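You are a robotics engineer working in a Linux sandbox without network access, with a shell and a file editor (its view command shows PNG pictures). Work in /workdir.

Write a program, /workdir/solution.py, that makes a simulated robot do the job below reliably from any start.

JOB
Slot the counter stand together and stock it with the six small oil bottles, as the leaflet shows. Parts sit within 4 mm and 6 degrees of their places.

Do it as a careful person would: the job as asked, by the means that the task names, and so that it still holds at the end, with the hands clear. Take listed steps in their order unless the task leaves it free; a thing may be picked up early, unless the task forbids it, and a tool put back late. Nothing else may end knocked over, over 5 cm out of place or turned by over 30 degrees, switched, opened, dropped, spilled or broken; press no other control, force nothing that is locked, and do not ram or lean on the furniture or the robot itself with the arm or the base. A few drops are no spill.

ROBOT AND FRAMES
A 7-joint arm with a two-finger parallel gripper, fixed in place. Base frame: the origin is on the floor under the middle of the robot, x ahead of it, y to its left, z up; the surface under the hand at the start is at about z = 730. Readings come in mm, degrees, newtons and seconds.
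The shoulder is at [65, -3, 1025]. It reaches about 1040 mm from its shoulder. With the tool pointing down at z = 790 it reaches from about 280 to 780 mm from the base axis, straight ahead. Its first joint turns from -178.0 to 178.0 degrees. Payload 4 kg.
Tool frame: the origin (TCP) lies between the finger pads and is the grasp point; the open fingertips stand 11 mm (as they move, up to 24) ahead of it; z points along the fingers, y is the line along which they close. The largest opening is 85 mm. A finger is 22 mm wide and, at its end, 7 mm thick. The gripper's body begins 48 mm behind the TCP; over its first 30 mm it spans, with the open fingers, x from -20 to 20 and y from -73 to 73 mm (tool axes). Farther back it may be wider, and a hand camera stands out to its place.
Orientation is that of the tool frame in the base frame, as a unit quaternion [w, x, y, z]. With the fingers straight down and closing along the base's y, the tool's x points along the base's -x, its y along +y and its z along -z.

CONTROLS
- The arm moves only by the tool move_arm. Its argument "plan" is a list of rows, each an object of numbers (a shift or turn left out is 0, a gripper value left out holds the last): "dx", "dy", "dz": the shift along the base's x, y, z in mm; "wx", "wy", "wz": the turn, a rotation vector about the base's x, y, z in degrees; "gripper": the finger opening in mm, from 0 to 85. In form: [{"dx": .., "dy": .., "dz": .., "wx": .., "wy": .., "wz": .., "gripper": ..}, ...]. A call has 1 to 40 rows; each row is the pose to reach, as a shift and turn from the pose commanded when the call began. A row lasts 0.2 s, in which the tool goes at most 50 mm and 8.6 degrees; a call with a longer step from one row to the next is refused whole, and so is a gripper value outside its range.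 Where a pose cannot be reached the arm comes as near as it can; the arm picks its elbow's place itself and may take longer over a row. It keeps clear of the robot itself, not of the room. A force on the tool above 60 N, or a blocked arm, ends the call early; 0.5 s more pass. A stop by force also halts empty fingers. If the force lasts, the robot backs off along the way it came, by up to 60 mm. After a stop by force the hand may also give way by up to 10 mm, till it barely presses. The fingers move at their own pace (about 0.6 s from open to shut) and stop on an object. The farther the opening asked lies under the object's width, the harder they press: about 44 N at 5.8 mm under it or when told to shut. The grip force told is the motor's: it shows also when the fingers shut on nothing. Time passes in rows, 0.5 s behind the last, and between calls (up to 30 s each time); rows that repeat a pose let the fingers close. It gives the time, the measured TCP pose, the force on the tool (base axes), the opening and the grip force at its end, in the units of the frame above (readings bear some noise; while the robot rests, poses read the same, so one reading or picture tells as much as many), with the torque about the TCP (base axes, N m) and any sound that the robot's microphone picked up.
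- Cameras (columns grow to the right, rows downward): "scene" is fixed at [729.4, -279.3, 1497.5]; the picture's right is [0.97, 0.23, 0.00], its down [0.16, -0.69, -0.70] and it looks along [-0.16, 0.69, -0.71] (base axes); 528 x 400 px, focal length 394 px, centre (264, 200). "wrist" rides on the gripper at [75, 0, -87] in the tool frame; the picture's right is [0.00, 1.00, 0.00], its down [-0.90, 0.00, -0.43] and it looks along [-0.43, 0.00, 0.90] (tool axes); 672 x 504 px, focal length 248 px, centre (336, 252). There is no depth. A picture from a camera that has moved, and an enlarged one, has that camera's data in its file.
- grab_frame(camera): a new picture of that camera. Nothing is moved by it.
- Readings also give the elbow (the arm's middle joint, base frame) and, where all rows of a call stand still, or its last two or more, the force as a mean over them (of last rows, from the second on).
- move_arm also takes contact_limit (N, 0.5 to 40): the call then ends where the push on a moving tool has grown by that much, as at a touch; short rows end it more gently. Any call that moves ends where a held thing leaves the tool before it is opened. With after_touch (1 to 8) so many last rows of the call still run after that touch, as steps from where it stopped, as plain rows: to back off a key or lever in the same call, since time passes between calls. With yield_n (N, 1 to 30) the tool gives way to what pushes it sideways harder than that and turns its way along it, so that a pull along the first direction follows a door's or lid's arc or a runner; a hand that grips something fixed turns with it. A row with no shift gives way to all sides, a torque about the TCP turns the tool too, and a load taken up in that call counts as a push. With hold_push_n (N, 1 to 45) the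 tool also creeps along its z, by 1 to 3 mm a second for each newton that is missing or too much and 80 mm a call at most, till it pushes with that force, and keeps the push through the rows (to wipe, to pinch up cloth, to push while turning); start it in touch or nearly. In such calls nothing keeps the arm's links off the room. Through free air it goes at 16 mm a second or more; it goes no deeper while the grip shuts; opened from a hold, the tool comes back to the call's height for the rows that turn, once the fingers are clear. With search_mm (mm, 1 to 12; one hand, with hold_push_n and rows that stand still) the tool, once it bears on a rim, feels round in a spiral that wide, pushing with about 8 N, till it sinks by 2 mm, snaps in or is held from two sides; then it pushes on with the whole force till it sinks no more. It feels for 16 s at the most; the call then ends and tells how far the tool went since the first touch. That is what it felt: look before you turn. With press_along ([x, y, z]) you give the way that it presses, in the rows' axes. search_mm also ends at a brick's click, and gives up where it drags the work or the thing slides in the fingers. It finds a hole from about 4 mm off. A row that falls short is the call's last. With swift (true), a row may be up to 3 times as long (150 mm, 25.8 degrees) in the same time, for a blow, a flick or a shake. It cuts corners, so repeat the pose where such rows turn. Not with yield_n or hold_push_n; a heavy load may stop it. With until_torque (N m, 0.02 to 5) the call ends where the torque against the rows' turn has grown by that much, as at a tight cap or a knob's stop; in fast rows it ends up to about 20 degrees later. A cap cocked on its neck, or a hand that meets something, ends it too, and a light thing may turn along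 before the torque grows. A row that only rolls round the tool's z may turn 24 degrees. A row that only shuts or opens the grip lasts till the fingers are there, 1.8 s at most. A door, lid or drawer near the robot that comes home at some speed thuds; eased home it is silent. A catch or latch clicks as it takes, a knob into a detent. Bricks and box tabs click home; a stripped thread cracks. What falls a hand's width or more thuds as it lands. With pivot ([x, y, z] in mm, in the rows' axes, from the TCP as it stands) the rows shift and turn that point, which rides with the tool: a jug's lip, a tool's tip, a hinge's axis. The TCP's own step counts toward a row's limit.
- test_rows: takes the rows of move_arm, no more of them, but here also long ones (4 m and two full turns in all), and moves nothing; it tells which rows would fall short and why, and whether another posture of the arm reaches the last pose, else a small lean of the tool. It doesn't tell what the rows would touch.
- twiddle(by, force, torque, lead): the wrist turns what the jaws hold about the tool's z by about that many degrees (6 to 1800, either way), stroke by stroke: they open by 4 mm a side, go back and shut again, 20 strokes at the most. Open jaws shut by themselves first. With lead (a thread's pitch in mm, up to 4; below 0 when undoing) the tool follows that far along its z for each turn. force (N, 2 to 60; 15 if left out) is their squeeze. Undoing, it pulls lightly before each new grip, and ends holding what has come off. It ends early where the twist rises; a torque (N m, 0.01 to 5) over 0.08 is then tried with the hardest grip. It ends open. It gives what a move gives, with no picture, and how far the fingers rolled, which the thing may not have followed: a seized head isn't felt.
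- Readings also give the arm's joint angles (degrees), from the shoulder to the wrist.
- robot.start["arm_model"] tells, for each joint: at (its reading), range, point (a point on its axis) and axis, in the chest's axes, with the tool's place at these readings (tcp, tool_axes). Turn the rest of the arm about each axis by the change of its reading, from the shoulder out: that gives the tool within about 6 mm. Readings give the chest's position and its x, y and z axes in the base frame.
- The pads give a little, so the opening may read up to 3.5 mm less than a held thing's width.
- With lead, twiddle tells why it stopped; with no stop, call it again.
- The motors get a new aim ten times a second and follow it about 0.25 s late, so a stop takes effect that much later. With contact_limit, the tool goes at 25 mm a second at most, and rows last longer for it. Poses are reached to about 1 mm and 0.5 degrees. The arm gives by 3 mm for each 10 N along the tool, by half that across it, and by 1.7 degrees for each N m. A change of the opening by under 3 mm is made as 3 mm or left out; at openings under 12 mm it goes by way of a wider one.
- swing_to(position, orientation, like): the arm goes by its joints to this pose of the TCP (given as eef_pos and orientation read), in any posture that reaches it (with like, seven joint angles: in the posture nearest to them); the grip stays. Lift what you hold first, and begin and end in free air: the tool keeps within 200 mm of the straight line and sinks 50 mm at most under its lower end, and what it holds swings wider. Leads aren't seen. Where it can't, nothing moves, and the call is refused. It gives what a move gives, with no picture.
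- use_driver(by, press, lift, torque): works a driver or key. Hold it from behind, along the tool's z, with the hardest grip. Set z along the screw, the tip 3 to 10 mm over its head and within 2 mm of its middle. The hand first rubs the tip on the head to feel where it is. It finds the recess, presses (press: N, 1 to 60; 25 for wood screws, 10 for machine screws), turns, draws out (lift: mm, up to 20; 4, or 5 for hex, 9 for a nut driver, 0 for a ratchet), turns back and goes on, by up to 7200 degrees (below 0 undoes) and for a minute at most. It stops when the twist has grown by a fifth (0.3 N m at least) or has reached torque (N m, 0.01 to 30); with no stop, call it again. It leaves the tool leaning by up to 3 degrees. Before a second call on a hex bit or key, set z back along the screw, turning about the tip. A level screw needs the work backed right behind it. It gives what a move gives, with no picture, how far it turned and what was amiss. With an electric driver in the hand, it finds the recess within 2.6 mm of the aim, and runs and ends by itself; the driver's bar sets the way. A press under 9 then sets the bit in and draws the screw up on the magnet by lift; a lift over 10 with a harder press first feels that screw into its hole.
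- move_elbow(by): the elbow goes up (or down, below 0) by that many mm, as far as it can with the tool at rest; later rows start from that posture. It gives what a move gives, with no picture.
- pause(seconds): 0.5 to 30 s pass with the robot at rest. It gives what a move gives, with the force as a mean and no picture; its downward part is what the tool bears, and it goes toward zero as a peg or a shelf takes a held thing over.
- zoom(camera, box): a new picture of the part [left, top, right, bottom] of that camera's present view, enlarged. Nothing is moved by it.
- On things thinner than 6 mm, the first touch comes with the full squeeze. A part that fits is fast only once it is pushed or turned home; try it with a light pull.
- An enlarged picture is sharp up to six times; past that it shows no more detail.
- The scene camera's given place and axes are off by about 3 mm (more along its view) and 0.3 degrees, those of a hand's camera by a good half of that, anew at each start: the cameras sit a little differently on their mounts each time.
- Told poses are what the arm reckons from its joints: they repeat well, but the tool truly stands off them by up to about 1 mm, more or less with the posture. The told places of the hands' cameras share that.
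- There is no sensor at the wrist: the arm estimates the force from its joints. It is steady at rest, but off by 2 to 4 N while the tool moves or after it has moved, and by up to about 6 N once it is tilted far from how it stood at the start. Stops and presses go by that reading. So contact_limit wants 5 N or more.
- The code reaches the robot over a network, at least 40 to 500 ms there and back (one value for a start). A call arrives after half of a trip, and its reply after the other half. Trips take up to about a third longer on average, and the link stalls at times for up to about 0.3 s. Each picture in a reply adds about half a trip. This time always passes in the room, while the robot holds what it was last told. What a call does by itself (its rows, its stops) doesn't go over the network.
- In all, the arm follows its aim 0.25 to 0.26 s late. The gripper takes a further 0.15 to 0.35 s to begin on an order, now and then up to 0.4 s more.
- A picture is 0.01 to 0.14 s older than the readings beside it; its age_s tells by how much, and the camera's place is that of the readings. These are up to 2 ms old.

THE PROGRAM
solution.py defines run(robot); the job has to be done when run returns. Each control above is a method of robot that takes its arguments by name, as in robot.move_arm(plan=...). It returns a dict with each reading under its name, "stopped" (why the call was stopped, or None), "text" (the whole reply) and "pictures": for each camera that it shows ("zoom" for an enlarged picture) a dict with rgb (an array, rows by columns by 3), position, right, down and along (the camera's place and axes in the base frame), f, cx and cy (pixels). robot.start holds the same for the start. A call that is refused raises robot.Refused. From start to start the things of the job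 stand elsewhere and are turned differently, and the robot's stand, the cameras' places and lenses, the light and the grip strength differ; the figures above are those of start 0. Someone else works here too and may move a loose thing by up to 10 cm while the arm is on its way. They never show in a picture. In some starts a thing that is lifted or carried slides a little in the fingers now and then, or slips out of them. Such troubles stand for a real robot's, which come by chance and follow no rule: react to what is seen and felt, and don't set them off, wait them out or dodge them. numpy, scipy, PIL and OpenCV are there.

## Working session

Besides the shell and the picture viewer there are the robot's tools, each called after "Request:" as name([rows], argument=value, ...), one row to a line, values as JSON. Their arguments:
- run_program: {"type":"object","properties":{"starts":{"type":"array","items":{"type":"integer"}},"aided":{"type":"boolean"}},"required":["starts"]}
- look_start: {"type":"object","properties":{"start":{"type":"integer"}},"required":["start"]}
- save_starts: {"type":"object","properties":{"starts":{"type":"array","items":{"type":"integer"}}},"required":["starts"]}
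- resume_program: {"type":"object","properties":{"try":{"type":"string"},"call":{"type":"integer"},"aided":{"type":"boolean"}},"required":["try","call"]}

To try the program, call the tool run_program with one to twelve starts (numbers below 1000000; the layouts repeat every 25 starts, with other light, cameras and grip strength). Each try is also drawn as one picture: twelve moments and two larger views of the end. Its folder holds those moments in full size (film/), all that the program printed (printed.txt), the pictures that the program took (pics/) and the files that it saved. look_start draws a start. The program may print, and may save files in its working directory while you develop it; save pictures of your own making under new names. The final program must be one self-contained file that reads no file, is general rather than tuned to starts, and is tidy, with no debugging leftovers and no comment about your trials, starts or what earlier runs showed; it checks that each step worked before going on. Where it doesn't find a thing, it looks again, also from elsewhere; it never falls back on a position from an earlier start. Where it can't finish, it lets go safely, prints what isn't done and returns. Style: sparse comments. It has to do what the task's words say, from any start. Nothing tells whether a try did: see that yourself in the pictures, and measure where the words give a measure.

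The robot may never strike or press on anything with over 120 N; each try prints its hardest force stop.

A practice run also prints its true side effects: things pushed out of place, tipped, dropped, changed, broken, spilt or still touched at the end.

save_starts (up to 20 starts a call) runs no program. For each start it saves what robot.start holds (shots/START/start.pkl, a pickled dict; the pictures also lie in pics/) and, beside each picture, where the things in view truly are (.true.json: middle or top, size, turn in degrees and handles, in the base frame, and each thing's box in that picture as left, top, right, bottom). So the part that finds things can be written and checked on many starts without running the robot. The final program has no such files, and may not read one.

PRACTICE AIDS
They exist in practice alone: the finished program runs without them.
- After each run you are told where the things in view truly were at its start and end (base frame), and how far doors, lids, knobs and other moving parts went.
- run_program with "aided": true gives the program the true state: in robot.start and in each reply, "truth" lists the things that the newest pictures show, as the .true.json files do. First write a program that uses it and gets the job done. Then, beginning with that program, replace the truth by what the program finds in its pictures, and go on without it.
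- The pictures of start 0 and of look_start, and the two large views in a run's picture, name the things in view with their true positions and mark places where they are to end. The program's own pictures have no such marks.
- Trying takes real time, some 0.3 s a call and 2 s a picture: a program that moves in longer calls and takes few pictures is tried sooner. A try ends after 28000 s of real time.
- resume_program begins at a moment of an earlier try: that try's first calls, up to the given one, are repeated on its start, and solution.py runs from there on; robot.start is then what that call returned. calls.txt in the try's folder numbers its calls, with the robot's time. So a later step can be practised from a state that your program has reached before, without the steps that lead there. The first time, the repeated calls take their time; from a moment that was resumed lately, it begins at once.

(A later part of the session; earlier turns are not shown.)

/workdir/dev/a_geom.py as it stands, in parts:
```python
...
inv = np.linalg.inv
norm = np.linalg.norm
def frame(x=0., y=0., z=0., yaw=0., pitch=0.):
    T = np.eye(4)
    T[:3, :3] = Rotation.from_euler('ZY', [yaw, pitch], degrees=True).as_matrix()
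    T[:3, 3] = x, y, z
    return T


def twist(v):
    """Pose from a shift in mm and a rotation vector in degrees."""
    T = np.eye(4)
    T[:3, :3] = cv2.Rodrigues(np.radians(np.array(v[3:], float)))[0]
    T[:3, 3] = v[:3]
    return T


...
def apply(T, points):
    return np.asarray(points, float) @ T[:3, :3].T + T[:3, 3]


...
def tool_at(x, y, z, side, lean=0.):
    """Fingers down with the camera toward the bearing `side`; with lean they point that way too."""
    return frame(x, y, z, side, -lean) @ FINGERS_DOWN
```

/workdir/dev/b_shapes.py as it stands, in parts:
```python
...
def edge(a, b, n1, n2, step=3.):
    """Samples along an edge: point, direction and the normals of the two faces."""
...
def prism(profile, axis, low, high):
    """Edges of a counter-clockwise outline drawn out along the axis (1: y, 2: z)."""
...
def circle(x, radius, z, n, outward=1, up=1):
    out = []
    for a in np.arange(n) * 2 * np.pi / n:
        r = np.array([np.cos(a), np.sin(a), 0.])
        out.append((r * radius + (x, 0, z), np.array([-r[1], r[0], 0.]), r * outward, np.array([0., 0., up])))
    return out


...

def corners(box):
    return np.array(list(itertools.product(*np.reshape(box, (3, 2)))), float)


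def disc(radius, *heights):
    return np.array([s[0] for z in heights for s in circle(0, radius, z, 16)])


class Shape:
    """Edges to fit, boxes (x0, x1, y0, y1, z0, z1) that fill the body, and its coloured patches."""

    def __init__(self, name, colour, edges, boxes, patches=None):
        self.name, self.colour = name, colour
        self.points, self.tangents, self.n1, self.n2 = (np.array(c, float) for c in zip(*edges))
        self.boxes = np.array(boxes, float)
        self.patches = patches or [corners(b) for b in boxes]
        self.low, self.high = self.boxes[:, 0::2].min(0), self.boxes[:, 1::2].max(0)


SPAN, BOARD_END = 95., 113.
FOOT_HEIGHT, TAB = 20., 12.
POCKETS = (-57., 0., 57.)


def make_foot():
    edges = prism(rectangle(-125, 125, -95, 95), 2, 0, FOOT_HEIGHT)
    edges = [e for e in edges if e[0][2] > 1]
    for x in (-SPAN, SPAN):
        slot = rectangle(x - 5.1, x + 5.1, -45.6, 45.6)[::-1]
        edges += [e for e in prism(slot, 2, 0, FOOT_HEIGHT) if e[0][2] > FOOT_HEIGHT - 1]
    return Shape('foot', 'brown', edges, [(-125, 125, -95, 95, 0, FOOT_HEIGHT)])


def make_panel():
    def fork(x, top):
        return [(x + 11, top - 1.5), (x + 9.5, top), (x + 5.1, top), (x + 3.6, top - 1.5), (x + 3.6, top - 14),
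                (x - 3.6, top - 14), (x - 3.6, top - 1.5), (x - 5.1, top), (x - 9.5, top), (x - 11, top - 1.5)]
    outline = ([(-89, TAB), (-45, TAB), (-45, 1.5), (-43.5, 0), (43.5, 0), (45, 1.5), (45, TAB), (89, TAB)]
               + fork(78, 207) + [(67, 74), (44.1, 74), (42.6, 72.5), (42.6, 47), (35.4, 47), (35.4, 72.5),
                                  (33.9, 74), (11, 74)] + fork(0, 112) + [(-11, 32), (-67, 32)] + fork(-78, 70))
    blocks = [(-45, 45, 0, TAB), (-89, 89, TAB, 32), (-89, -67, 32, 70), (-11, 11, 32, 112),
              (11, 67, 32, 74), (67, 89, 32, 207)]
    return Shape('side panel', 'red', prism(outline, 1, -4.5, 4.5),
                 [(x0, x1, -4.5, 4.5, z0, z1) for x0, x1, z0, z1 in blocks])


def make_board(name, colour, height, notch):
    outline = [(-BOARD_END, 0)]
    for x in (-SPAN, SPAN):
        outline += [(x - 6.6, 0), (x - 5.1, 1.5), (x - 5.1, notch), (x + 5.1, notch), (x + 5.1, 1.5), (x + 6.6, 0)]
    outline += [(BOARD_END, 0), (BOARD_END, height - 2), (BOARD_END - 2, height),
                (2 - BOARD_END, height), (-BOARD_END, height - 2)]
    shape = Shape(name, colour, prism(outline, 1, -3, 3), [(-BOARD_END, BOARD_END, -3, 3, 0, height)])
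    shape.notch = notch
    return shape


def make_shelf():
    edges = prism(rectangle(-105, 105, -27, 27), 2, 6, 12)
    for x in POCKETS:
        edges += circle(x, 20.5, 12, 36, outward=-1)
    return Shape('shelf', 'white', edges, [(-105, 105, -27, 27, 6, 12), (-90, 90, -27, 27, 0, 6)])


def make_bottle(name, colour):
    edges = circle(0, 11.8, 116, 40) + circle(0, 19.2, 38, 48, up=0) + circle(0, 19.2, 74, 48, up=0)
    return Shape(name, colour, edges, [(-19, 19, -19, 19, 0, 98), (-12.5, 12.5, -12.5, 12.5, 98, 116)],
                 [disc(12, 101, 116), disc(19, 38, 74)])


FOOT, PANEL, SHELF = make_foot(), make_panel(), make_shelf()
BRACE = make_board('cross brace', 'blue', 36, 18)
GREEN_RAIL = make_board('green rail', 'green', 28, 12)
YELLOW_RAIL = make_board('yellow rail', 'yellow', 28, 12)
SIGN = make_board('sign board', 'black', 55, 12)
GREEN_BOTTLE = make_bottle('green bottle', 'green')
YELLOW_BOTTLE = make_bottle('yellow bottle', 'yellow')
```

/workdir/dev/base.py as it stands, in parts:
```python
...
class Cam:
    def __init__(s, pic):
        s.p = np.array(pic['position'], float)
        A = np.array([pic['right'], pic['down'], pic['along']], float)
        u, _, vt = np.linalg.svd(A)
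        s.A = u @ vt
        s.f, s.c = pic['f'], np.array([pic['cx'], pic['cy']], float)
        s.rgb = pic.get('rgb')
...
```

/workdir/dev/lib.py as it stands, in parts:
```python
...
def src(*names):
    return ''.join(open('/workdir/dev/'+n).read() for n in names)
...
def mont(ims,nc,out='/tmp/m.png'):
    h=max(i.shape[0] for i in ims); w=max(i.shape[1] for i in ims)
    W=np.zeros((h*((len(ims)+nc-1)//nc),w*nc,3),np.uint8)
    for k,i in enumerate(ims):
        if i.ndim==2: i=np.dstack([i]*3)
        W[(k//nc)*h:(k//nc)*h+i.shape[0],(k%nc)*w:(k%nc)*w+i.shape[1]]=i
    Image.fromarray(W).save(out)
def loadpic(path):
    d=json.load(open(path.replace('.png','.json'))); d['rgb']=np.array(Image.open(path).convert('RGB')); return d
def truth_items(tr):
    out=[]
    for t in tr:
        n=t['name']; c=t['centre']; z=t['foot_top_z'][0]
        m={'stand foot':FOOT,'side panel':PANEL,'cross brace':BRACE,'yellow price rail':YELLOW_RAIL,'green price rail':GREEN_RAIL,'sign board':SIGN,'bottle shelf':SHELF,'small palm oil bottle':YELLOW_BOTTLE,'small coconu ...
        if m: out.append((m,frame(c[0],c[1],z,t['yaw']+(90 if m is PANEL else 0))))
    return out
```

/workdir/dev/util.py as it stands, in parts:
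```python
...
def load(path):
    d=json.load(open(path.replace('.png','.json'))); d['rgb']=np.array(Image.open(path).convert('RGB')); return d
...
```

View /tmp/m.png

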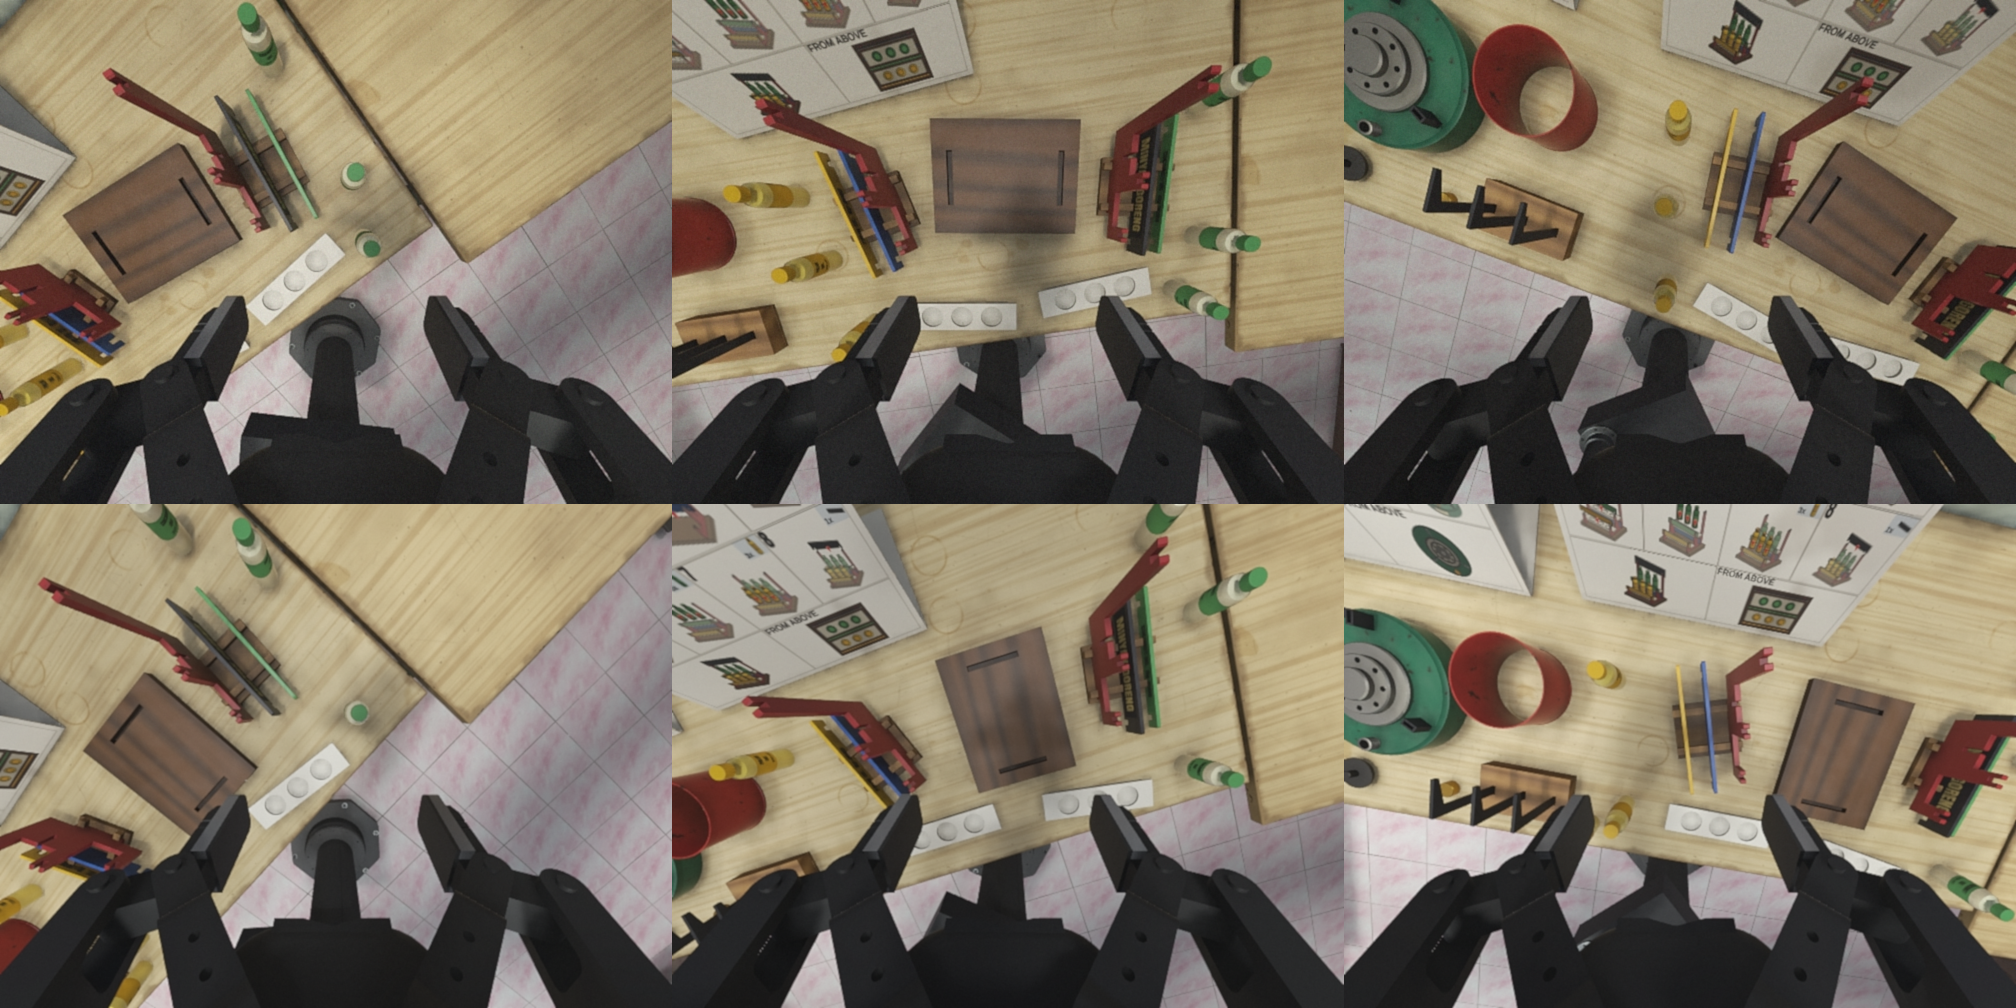

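```bash
cd /workdir; python3 - <<'E'
s=open('dev/b_shapes.py').read()
a=s.index('def corners(box):'); b=s.index("SPAN, BOARD_END")
s=s[:a]+'''def corners(box):
    return np.array(list(itertools.product(*np.reshape(box, (3, 2)))), float)


def grid(xs, ys, zs):
    return list(itertools.product(xs, ys, zs))


def ring(radius, z, n):
    return [sample[0] for sample in circle(0, radius, z, n)]


def wire(boxes, step=9.):
    """Points along the edges of boxes."""
    out = []
    for box in boxes:
        for a, b in itertools.combinations(corners(box), 2):
            if np.count_nonzero(a != b) == 1:
                out.append(np.linspace(a, b, int(norm(b - a) / step) + 2))
    return np.vstack(out)


COLOURS = ('brown', 'red', 'blue', 'green', 'yellow', 'black', 'white')


class Shape:
    """Edges to fit, boxes (x0, x1, y0, y1, z0, z1) that fill the body, and points on and off its colour."""

    def __init__(self, name, colour, edges, boxes, inside=(), outside=()):
        self.name, self.colour = name, COLOURS.index(colour)
        self.points, self.tangents, self.n1, self.n2 = (np.array(c, float) for c in zip(*edges))
        self.colours = np.full(len(self.points), self.colour)
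        self.boxes = np.array(boxes, float)
        self.wire = wire(self.boxes)
        self.inside, self.outside = np.array(inside, float), np.array(outside, float)
        self.low, self.high = self.boxes[:, 0::2].min(0), self.boxes[:, 1::2].max(0)
        self.middle = (self.low + self.high) / 2
        self.rounds = []

    @staticmethod
    def joined(members):
        """One shape from (shape, pose) pairs that lie square to each other."""
        edges, boxes = [], []
        for shape, T in members:
            edges += zip(apply(T, shape.points), *(v @ T[:3, :3].T for v in (shape.tangents, shape.n1, shape.n2)))
            for box in shape.boxes:
                c = apply(T, corners(box))
                boxes.append(np.c_[c.min(0), c.max(0)].ravel())
        whole = Shape('stand', 'brown', edges, boxes)
        whole.colours = np.concatenate([shape.colours for shape, _ in members])
        return whole


'''+s[b:]
s=s.replace("return Shape('foot', 'brown', edges, [(-125, 125, -95, 95, 0, FOOT_HEIGHT)])",
"""return Shape('foot', 'brown', edges, [(-125, 125, -95, 95, 0, FOOT_HEIGHT)],
                 grid((0, -60, 60, -118, 118), (0, -88, 88), (20,)),
                 grid((-135, 135), (-80, 0, 80), (20,)) + grid((-110, -40, 40, 110), (-105, 105), (20,)))""")
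s=s.replace("""for x0, x1, z0, z1 in blocks])""","""for x0, x1, z0, z1 in blocks],
                 grid((25,), (0,), (65,)) + grid((-82, -40, 0, 40, 82), (0,), (22,)) + grid((-78,), (0,), (52,))
                 + grid((0,), (0,), (60, 92)) + grid((55,), (0,), (65,)) + grid((78,), (0,), (70, 110, 150, 188)),
                 grid((-100,), (0,), (20, 65)) + grid((102,), (0,), (150, 205)) + grid((-78,), (-14, 14), (72,))
                 + grid((0,), (-14, 14), (114,)) + grid((78,), (-16, 16), (209,)))""")
s=s.replace("""prism(outline, 1, -3, 3), [(-BOARD_END, BOARD_END, -3, 3, 0, height)])""","""prism(outline, 1, -3, 3), [(-BOARD_END, BOARD_END, -3, 3, 0, height)],
                  grid((0, -36, 36, -72, 72, -108, 108), (0,), (height - 3, height - 12)),
                  grid((-122, 122), (0,), (height, height - 10)) + grid((-90, 0, 90), (-14, 14), (height + 4,)))""")
s=s.replace("(-90, 90, -27, 27, 0, 6)])","""(-90, 90, -27, 27, 0, 6)],
                 grid((28, -28, -99, 99), (0, -21, 21), (12,)),
                 grid((-113, 113), (-15, 15), (12,)) + grid((-90, -30, 30, 90), (-35, 35), (12,)))""")
a=s.index('def make_bottle'); b=s.index('FOOT, PANEL, SHELF =')
s=s[:a]+'''def make_bottle(name, colour):
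    edges = circle(0, CAP, 115.7, 48) + circle(0, 19.2, 38, 48, up=0) + circle(0, 19.2, 74, 48, up=0)
    boxes = [(-a, a, -b, b, 0, 90) for a, b in ((18, 6), (13.4, 13.4), (6, 18))]
    boxes += [(-a, a, -b, b, 90, 115.5) for a, b in ((11, 4), (8.2, 8.2), (4, 11))]
    shape = Shape(name, colour, edges, boxes, [(0, 0, 114), (0, 0, 106), (0, 0, 56)] + ring(8, 116, 6),
                  ring(27, 116, 10))
    shape.rounds = [(CAP, 102, 115), (19.2, 39, 73)]
    return shape


'''+s[b:]
s=s.replace("FOOT_HEIGHT, TAB = 20., 12.","FOOT_HEIGHT, TAB, CAP = 20., 12., 11.8")
s+='''

def fingertip(width):
    """How far the fingertips stand ahead of the TCP."""
    return np.sqrt(57. ** 2 - (width / 2 - 6) ** 2) - 32.8


class Body:
    """The hand at one opening, as boxes in the tool frame."""

    def __init__(self, width):
        tip, h = fingertip(width), width / 2
        finger = [(11, h, h + 7.5, tip - 38, tip), (11, h + 7, h + 14, tip - 40, tip - 6),
                  (20, max(h - 16, min(h, 6)), h + 15, -70, tip - 37), (14, h + 14, h + 24, tip - 58, tip - 39),
                  (14, h + 20, h + 32, tip - 62, tip - 45), (12, 20, h / 2 + 48, -70, tip - 55),
                  (12, 20, max(64, h + 31), -95, tip - 68)]
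        boxes = [(-x, x, *sorted((side * y0, side * y1)), z0, z1) for x, y0, y1, z0, z1 in finger for side in (1, -1)]
        boxes.append((-20, 20, -20, 20, -78, -48))
        self.front = np.array(boxes + [(-68, 38, -38, 38, -112, -74)], float)
        boxes += [(-a, a, -b, b, -300, -78) for a, b in ((45, 20), (35, 35), (20, 45))]
        boxes += [(-68, -38, -19, 19, -112, -72), (56, 97, -19, 19, -122, -76), (40, 86, -47, 47, -205, -138)]
        self.boxes = np.array(boxes, float)
        self.wire = wire(self.boxes)


def box_distance(points, boxes):
    beyond = np.maximum(boxes[:, 0::2] - points[:, None], points[:, None] - boxes[:, 1::2])
    return (norm(np.maximum(beyond, 0), axis=2) + np.minimum(beyond.max(2), 0)).min()


def gap(a, a_pose, b, b_pose, enough=30.):
    """The least distance between two bodies, up to `enough`."""
    least, T = enough, inv(b_pose) @ a_pose
    for one, other, pose in ((a, b, T), (b, a, inv(T))):
        p = apply(pose, one.wire)
        low, high = other.boxes[:, 0::2].min(0), other.boxes[:, 1::2].max(0)
        p = p[np.all((p > low - least) & (p < high + least), axis=1)]
        if len(p):
            least = min(least, box_distance(p, other.boxes))
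    return least

'''
open('dev/b_shapes.py','w').write(s)
E
cat > dev/c_vision.py <<'E'

# ---------------------------------------------------------------- pictures

def tints(rgb):
    """Log ratios of red to green and green to blue, and log brightness."""
    v = np.log(rgb + 8.)
    return np.stack([v[..., 0] - v[..., 1], v[..., 1] - v[..., 2], v.mean(-1)], -1)


def table_tint(rgb):
    t = tints(np.asarray(rgb, np.float32)[::4, ::4]).reshape(-1, 3)
    wood = (t[:, 0] > -.05) & (t[:, 0] < .3) & (t[:, 1] > .13) & (t[:, 1] < .6) & (t[:, 2] > 4.3)
    return np.median(t[wood] if wood.sum() > 200 else t, axis=0)


def likeness(rgb, colour, wood):
    """How well pixels match a colour (0 to 1), judged against the table's wood."""
    def ramp(v, zero, one):
        return np.clip((v - zero) / (one - zero), 0, 1)
    rg, gb, light = np.moveaxis(tints(rgb) - wood.astype(np.float32), -1, 0)
    name = COLOURS[colour]
    if name == 'red':
        return ramp(rg, .18, .32) * ramp(gb, .12, .0)
    if name == 'blue':
        return ramp(gb, -.24, -.34) * ramp(rg, -.04, -.12)
    if name == 'green':
        return ramp(rg, -.1, -.2) * ramp(gb, -.2, -.08)
    if name == 'yellow':
        return ramp(gb, .1, .28) * ramp(rg, -.08, 0) * ramp(rg, .35, .25)
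    if name == 'white':
        return ramp(gb, -.08, -.14) * ramp(light, -.6, -.3) * ramp(rg, .03, -.03) * ramp(rg, -.24, -.16)
    if name == 'black':
        return ramp(light, -.35, -.6) * ramp(rg, .05, -.01) * ramp(rg, -.24, -.16) * ramp(gb, .02, -.08)
    return ramp(light, -.1, -.3) * ramp(gb, .06, -.01) * ramp(rg, -.09, -.03) * ramp(rg, .3, .2)


class View:
    """One picture with the pose of its camera (x right, y down, z along)."""

    def __init__(self, picture, wood):
        u, _, vt = np.linalg.svd(np.array([picture[k] for k in ('right', 'down', 'along')], float).T)
        self.told = np.eye(4)
        self.told[:3, :3], self.told[:3, 3] = u @ vt, picture['position']
        self.pose = self.told
        self.f, self.centre = picture['f'], np.array([picture['cx'], picture['cy']]) - .5
        self.rgb = np.asarray(picture['rgb'], np.float32)
        self.wood = wood
        self.hand = []

    def project(self, points, pose=None):
        pose = self.pose if pose is None else pose
        q = (np.asarray(points, float) - pose[:3, 3]) @ pose[:3, :3]
        return q[..., :2] / np.maximum(q[..., 2:], 1.) * self.f + self.centre

    def shows(self, pixels, margin=0):
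        h, w = self.rgb.shape[:2]
        return np.all((pixels >= margin) & (pixels <= (w - 1 - margin, h - 1 - margin)), axis=-1)

    def cover(self, bodies):
        """A mask of the pixels that (boxes, pose) pairs cover."""
        mask = np.zeros(self.rgb.shape[:2], np.uint8)
        for boxes, pose in bodies:
            for box in boxes:
                outline = self.project(apply(pose, corners(box))).clip(-9999, 9999)
                cv2.fillConvexPoly(mask, cv2.convexHull(outline.round().astype(np.int32)), 1)
        return cv2.dilate(mask, np.ones((5, 5), np.uint8)) > 0


def hidden(points, eye, pose, boxes, grow):
    """Which points the boxes of a body at `pose` hide from the eye."""
    T = inv(pose)
    p = apply(T, points)[:, None]
    d = apply(T, eye) - p
    d[np.abs(d) < 1e-9] = 1e-9
    a, b = (boxes[:, 0::2] - grow - p) / d, (boxes[:, 1::2] + grow - p) / d
    enter, leave = np.minimum(a, b).max(2), np.maximum(a, b).min(2)
    return ((enter < leave) & (leave > 0) & (enter < 1)).any(1)


def limbs(shape, eye):
    """The edges along which the round stretches of a shape meet the eye."""
    out = []
    for radius, low, high in shape.rounds:
        if norm(eye[:2]) > 1.3 * radius:
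            for way in (1, -1):
                a = np.arctan2(eye[1], eye[0]) + way * np.arccos(radius / norm(eye[:2]))
                n = np.array([np.cos(a), np.sin(a), 0.])
                ahead = .3 * way * np.array([n[1], -n[0], 0.])
                out += edge(n * radius + (0, 0, low), n * radius + (0, 0, high), n + ahead, n - ahead, 2.)
    return out


class Edges:
    """The edges of a shape that a view should show, with the contrast found across each."""

    def __init__(self, view, shape, pose, reach, others=()):
        self.view = view
        eye = apply(inv(pose), view.pose[:3, 3])
        points, tangents, n1, n2, colours = shape.points, shape.tangents, shape.n1, shape.n2, shape.colours
        extra = limbs(shape, eye)
        if extra:
            points, tangents, n1, n2 = (np.vstack([a, b]) for a, b in zip((points, tangents, n1, n2), zip(*extra)))
            colours = np.full(len(points), shape.colour)
        distance = norm(eye - points, axis=1)
        f1, f2 = ((n * (eye - points)).sum(1) / distance for n in (n1, n2))
        world = apply(pose, points)
        pixels = view.project(world)
        keep = (np.maximum(f1, f2) > .03) & view.shows(pixels, 4)
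        keep[keep] = ~hidden(points[keep], eye, np.eye(4), shape.boxes, -.3)
        for boxes, place in [*view.hand, *others]:
            keep[keep] = ~hidden(world[keep], view.pose[:3, 3], place, boxes, .3)
        self.points, self.pixels, self.scale = points[keep], pixels[keep], view.f / distance[keep]
        self.count = len(self.points)
        if not self.count:
            return
        along = view.project(apply(pose, self.points + tangents[keep] * .1)) - self.pixels
        along /= norm(along, axis=1)[:, None] + 1e-9
        self.normals = along[:, ::-1] * (1, -1)
        front = np.where((f1 > f2)[:, None], n2, n1) + .01 * (n1 + n2)
        outward = view.project(apply(pose, self.points + front[keep] * .1)) - self.pixels
        self.normals *= np.where((outward * self.normals).sum(1) < 0, -1, 1)[:, None]
        self.outline = np.minimum(f1, f2)[keep] < 0
        self.half = int(min(200, reach * self.scale.max() + 6))
        lines = self.pixels[:, None] + np.arange(-self.half, self.half + 1)[:, None] * self.normals[:, None]
        rgb = 0
        for t in (-2, -1, 0, 1, 2):
            at = (lines + t * along[:, None]).astype(np.float32)
            rgb += cv2.remap(view.rgb, at[..., 0], at[..., 1], cv2.INTER_LINEAR, borderMode=cv2.BORDER_REPLICATE) / 5
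        self.slope = norm(ndimage.gaussian_filter1d(rgb, 1.1, axis=1, order=1), axis=2)
        self.slope[~view.shows(lines)] = 0
        own = np.zeros_like(self.slope)
        for colour in np.unique(colours[keep]):
            rows = colours[keep] == colour
            own[rows] = likeness(rgb[rows], colour, view.wood)
        within = np.maximum(np.roll(own, 2, axis=1), np.roll(own, 4, axis=1))
        within = np.where(self.outline[:, None], within, np.maximum(within, np.roll(own, -3, axis=1)))
        s = self.slope
        peak = (s > np.roll(s, 1, axis=1)) & (s >= np.roll(s, -1, axis=1))
        self.merit = peak * s ** 2 / (s ** 2 + (1 + .025 * rgb.mean(2)) ** 2) * (.25 + .75 * within)

    def offsets(self, pose, camera=None):
        """How far each sample moves across its edge, in pixels."""
        return ((self.view.project(apply(pose, self.points), camera) - self.pixels) * self.normals).sum(1)

    def match(self, pose, gate):
        """The likeliest contrast peak within `gate` mm of each sample: its offset and merit."""
        s, rows = self.slope, np.arange(self.count)
        away = np.arange(-self.half, self.half + 1) - self.offsets(pose)[:, None]
        merit = self.merit * np.clip(1 - (away / np.maximum(gate * self.scale, 1.8)[:, None]) ** 2, 0, 1)
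        k = merit.argmax(1).clip(1, s.shape[1] - 2)
        a, b, c = s[rows, k - 1], s[rows, k], s[rows, k + 1]
        offset = k - self.half + np.clip(.5 * (a - c) / np.minimum(a - 2 * b + c, -1e-6), -.5, .5)
        return offset, self.merit[rows, k] * (merit[rows, k] > 0)

    def noise(self):
        return np.hypot(.3, .15 * self.scale)


def fit(views, shape, pose, spread, others=(), pivot=None):
    """Shift and turn a shape, by up to `spread` in its own axes, till its edges lie on those in the views.

    Gives the pose and the share of the outline that the pictures bear out.
    """
    spread = np.array(spread, float)
    free = np.flatnonzero(spread)
    centre = frame(*(shape.middle if pivot is None else pivot))
    radius = norm(shape.high - shape.low) / 2
    travel = spread * np.r_[1, 1, 1, [np.radians(radius)] * 3]

    def moved(x):
        v = np.zeros(6)
        v[free] = x * spread[free]
        return pose @ centre @ twist(v) @ inv(centre)

    def edges(x, reach):
        sets = [Edges(view, shape, moved(x), reach, others) for view in views]
        return [e for e in sets if e.count]

    def slopes(sets, x):
        steps = [moved(x + .01 * d) for d in np.eye(len(free))]
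        return [np.stack([e.offsets(T) - e.offsets(moved(x)) for T in steps], 1) / .01 for e in sets]

    x, share = np.zeros(len(free)), 1.
    widest = np.argsort(-travel[free])[:3]
    while share * travel.max() > 1.5:
        sets = edges(x, share * norm(travel[free][widest]))
        tries = np.zeros((15 ** len(widest), len(free)))
        tries[:, widest] = list(itertools.product(np.linspace(-share, share, 15), repeat=len(widest)))
        score = -.02 * ((x + tries) ** 2).sum(1)
        for e, J in zip(sets, slopes(sets, x)):
            rows = np.arange(0, e.count, 1 + e.count // 350)
            blur = max(1., share * travel.max() / 14 * np.median(e.scale))
            near = ndimage.maximum_filter1d(e.merit[rows], 1 + 2 * int(blur * .7), axis=1)
            near = ndimage.gaussian_filter1d(near, blur * .7, axis=1)
            k = (tries @ J[rows].T + e.half + .5).astype(int).clip(0, 2 * e.half)
            score += near[np.arange(len(rows)), k].mean(1) * e.count / sum(s.count for s in sets)
        x, share = x + tries[score.argmax()], share / 4
    for gate in (1.5, .9, .6):
        sets = edges(x, gate)
        if sum(e.count for e in sets) < 20:
            return pose, 0.
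        found = [e.match(moved(x), gate) for e in sets]
        noise = np.concatenate([e.noise() for e in sets])
        J = np.vstack(slopes(sets, x)) / noise[:, None]
        miss, merit = np.concatenate([f[0] for f in found]) / noise, np.concatenate([f[1] for f in found])
        step = np.zeros(len(free))
        for _ in range(6):
            weight = merit / (1 + (miss - J @ step) ** 2 / 2)
            step = np.linalg.solve((J.T * weight) @ J + 20 * np.eye(len(free)), (J.T * weight) @ miss - 20 * x)
        x = x + step
    outline = np.concatenate([e.outline for e in sets])
    held_up = (merit > .35) & (np.abs(miss - J @ step) < 3)
    return moved(x), float(held_up[outline].sum() / max(outline.sum(), 20))


def candidates(views, shape, rest, around, radius, others=(), count=8):
    """Poses, best first, at which the colours in the views suit a shape that lies as `rest` does."""
    maps = []
    for view in views:
        like = cv2.GaussianBlur(likeness(view.rgb, shape.colour, view.wood), (0, 0), .8)
        like[view.cover([*view.hand, *others])] = np.nan
        maps.append(np.pad(like, 1, constant_values=np.nan))

    def seen(points):
        total, looks = np.zeros(points.shape[:-1]), np.zeros(points.shape[:-1])
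        for view, like in zip(views, maps):
            k = (view.project(points) + 1.5).astype(int)
            value = like[k[..., 1].clip(0, like.shape[0] - 1), k[..., 0].clip(0, like.shape[1] - 1)]
            total += np.nan_to_num(value)
            looks += ~np.isnan(value)
        return total, looks

    inside, outside = apply(rest, shape.inside), apply(rest, shape.outside)
    anchor = inside[0] * (1, 1, 0)
    steps = np.arange(-radius, radius + 1, 6. if shape is FOOT else 3.)
    spots = np.array(np.meshgrid(around[0] + steps, around[1] + steps, [0.])).reshape(3, -1).T
    total, looks = seen(spots + (0, 0, inside[0, 2]))
    spots = spots[total > .45 * np.maximum(looks, 1)]
    upright = rest[2, 2] > .9
    turn = 1 if shape.rounds and upright else 180 if upright and shape is not PANEL else 360
    scored = []
    for yaw in np.arange(0, turn, 3.):
        R = frame(yaw=yaw)
        rim = apply(R, inside[[len(inside) // 2, -1]] - anchor)
        total, looks = seen(spots[:, None] + rim)
        at = spots[total.sum(1) >= .3 * looks.sum(1)]
        on, on_looks = seen(at[:, None] + apply(R, inside - anchor))
        off, off_looks = seen(at[:, None] + apply(R, outside - anchor))
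        score = (on / (on_looks + .15)).mean(1) - (off.sum(1) + .3) / (off_looks.sum(1) + 1)
        scored.append(np.c_[score, at - apply(R, anchor), np.full(len(at), yaw)])
    scored = np.vstack(scored)
    scored = scored[scored[:, 0] > .15]
    out = []
    while len(scored) and len(out) < count:
        score, x, y, _, yaw = scored[scored[:, 0].argmax()]
        out.append((score, frame(x, y, 0, yaw) @ rest))
        apart = np.abs((scored[:, 4] - yaw + turn / 2) % turn - turn / 2)
        scored = scored[(norm(scored[:, 1:3] - (x, y), axis=1) > 18) | (apart > 12)]
    return out

E
cat > dev/hd.py <<'E'
exec(open('/workdir/dev/lib.py').read()); exec(src('a_geom.py','b_shapes.py','c_vision.py'))
import time
np.set_printoptions(precision=2,suppress=True,linewidth=170)
MOUNT=frame(75,0,-87,pitch=-25.5)@frame(yaw=90)
E
cat > dev/t_det.py <<'E'
exec(open('/workdir/dev/hd.py').read())
XS={'007_start0':[0.01,-2.26,2.39,0.1,-0.02,0.06],'007_start1':[-0.82,-1.73,-0.36,0.13,0.08,0.2],'007_start4':[0.84,-1.84,-2.69,-0.21,0.02,0.07]}
for run in XS:
    log,tr=pickle.load(open(f'runs/{run}/log.pkl','rb'))
    wood=table_tint(log[1]['pic']['rgb']); V=[]
    for L in log[:3]:
        v=View(L['pic'],wood); v.pose=v.told@twist(XS[run]); v.hand=[(Body(85).front,v.told@inv(MOUNT))]; V.append(v)
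    items=truth_items(tr); known=[]
    for sh,z,n in ((FOOT,730,1),(PANEL,742,2),(SHELF,730,2),(GREEN_BOTTLE,730,3),(YELLOW_BOTTLE,730,3),(BRACE,742,1),(SIGN,742,1),(GREEN_RAIL,742,1),(YELLOW_RAIL,742,1)):
        oth=[k for k in known if k[0] is PANEL.boxes or k[0] is SIGN.boxes]
        t0=time.time(); C=candidates(V,sh,frame(z=z),(520,320),620,oth,n+3); t1=time.time(); line=f'{run} {sh.name} {t1-t0:.1f}s '
        for i,(sc,p) in enumerate(C):
            q,sup=fit(V,sh,p,[9,9,0,0,0,0 if sh.rounds else 4],oth)
            d=min(norm(q[:2,3]-T[:2,3]) for s,T in items if s is sh); d0=min(norm(p[:2,3]-T[:2,3]) for s,T in items if s is sh)
            line+=f'| {sc:.2f} {sup:.2f} {d0:.0f}>{d:.1f} '
            if i<n: known.append((sh.boxes,q))
        print(line,f'{time.time()-t1:.1f}s')
ims=[]
v=V[0]
for c in range(7): ims.append((255*likeness(V[0 if c in(3,5) else 2].rgb,c,wood)).astype(np.uint8))
im=v.rgb.copy(); m=v.cover(v.hand); im[m,1]+=60; ims.append(im.clip(0,255).astype(np.uint8))
ims=[cv2.resize(i,None,fx=.7,fy=.7) for i in ims]
for f,w in (('015_zoom',26),('029_zoom',26),('006_zoom',85)):
    v=View(loadpic(f'runs/006_start0/pics/{f}.png'),wood); T=tool_at(620,60,1030,108 if f!='029_zoom' else 18)
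    im=v.rgb.copy()
    for p in v.project(apply(T,wire(Body(w).boxes,3))).astype(int): cv2.circle(im,tuple(p),0,(255,255,0))
    ims.append(cv2.resize(im.astype(np.uint8),None,fx=.88,fy=.88))
mont(ims,4)
E
python3 dev/t_det.py
```

```text
007_start0 foot 0.3s | 0.84 0.94 3>0.8 | 0.52 0.38 43>42.4 | 0.51 0.54 36>34.2 | 0.51 0.41 59>58.6  0.3s
007_start0 side panel 0.9s | 0.75 0.87 7>1.3 | 0.69 0.83 2>1.1 | 0.61 0.25 16>13.3 | 0.58 0.14 432>432.5 | 0.57 0.16 328>330.9  0.3s
007_start0 shelf 2.9s | 0.91 0.78 2>0.7 | 0.88 0.82 1>1.5 | 0.62 0.51 64>56.5 | 0.57 0.43 29>31.7 | 0.55 0.47 37>39.2  0.3s
007_start0 green bottle 0.1s | 0.90 0.64 3>1.7 | 0.87 0.71 1>1.4 | 0.82 0.81 2>1.1 | 0.70 0.30 1045>1039.2 | 0.58 0.15 147>146.8 | 0.55 0.08 156>152.7  0.1s
007_start0 yellow bottle 0.0s | 0.83 0.91 3>0.4 | 0.76 0.24 17>12.9 | 0.74 0.83 1>1.0 | 0.63 0.71 2>0.7 | 0.58 0.13 140>143.6 | 0.57 0.16 139>141.0  0.1s
007_start0 cross brace 0.1s | 0.84 0.90 0>0.6 | 0.62 0.70 28>22.9 | 0.51 0.75 24>23.4 | 0.44 0.59 54>53.9  0.2s
007_start0 sign board 0.7s | 0.56 0.77 4>1.5 | 0.54 0.21 827>825.7 | 0.51 0.23 863>858.3 | 0.50 0.01 534>530.0  0.2s
007_start0 green rail 0.2s | 0.80 0.55 0>1.5 | 0.58 0.37 30>33.3 | 0.58 0.16 999>1002.7 | 0.55 0.47 26>26.2  0.2s
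007_start0 yellow rail 0.1s | 0.64 0.62 1>0.8 | 0.49 0.48 36>40.2 | 0.49 0.43 31>31.2 | 0.36 0.45 64>61.9  0.2s
007_start1 foot 0.4s | 0.68 0.97 4>1.3 | 0.49 0.58 47>36.4 | 0.46 0.55 22>23.7 | 0.44 0.45 48>41.0  0.3s
007_start1 side panel 0.8s | 0.73 0.90 7>1.0 | 0.67 0.83 4>1.2 | 0.57 0.16 448>451.2 | 0.56 0.47 17>14.3 | 0.56 0.08 442>440.7  0.3s
007_start1 shelf 1.8s | 0.88 0.85 3>0.9 | 0.87 0.84 1>0.8 | 0.60 0.65 46>56.4 | 0.56 0.52 72>67.3 | 0.55 0.51 51>56.4  0.3s
007_start1 green bottle 0.0s | 0.86 0.92 4>0.6 | 0.82 0.62 3>0.6 | 0.81 0.73 10>1.5 | 0.68 0.38 1023>1016.4 | 0.47 0.27 930>926.9 | 0.44 0.10 128>123.5  0.1s
007_start1 yellow bottle 0.0s | 0.78 0.91 2>1.4 | 0.75 0.97 4>2.0 | 0.74 0.98 4>1.3 | 0.62 0.41 16>11.9 | 0.61 0.16 135>138.5 | 0.41 0.32 20>21.5  0.1s
007_start1 cross brace 0.1s | 0.82 0.92 2>1.8 | 0.60 0.75 35>25.5 | 0.53 0.61 31>34.2 | 0.44 0.52 57>50.4  0.2s
007_start1 sign board 0.6s | 0.60 0.18 814>814.4 | 0.59 0.92 0>1.6 | 0.58 0.27 850>848.3 | 0.51 0.04 485>485.0  0.2s
007_start1 green rail 0.2s | 0.79 0.64 2>0.8 | 0.60 0.57 19>24.4 | 0.55 0.17 992>994.5 | 0.55 0.51 36>33.7  0.2s
007_start1 yellow rail 0.1s | 0.72 0.73 3>1.3 | 0.46 0.59 21>24.0 | 0.42 0.59 32>32.0 | 0.36 0.54 40>41.8  0.2s
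007_start4 foot 0.3s | 0.76 0.99 5>1.7 | 0.53 0.41 26>24.4 | 0.50 0.44 39>41.0 | 0.49 0.37 40>43.1  0.3s
007_start4 side panel 1.1s | 0.75 0.84 11>1.3 | 0.68 0.81 3>1.4 | 0.62 0.84 8>1.3 | 0.62 0.11 400>397.4 | 0.61 0.18 417>417.5  0.3s
007_start4 shelf 2.9s | 0.90 0.87 2>1.6 | 0.88 0.79 0>1.8 | 0.55 0.41 70>67.0 | 0.55 0.44 34>30.0 | 0.55 0.46 25>27.8  0.3s
007_start4 green bottle 0.0s | 0.87 0.82 4>1.6 | 0.84 0.46 6>1.5 | 0.71 0.24 1040>1036.2 | 0.68 0.30 1066>1067.3 | 0.53 0.37 965>964.4 | 0.46 0.14 983>976.3  0.1s
007_start4 yellow bottle 0.0s | 0.81 0.44 13>8.9 | 0.69 0.22 38>26.8 | 0.66 0.74 6>1.9 | 0.58 0.93 6>1.5 | 0.53 0.24 32>30.8 | 0.52 0.06 202>202.2  0.1s
007_start4 cross brace 0.1s | 0.86 0.66 1>1.3 | 0.59 0.47 34>40.1 | 0.53 0.51 33>35.6 | 0.45 0.41 55>63.4  0.2s
007_start4 sign board 0.4s | 0.65 0.73 2>2.1 | 0.61 0.10 900>898.7 | 0.59 0.53 25>22.1 | 0.47 0.44 37>40.6  0.2s
007_start4 green rail 0.3s | 0.78 0.72 1>2.3 | 0.60 0.53 33>32.4 | 0.59 0.66 25>23.5 | 0.56 0.11 1009>1005.8  0.2s
007_start4 yellow rail 0.1s | 0.63 0.66 2>1.7 | 0.55 0.53 23>22.0 | 0.49 0.49 53>49.6 | 0.42 0.41 73>73.3  0.2s
```

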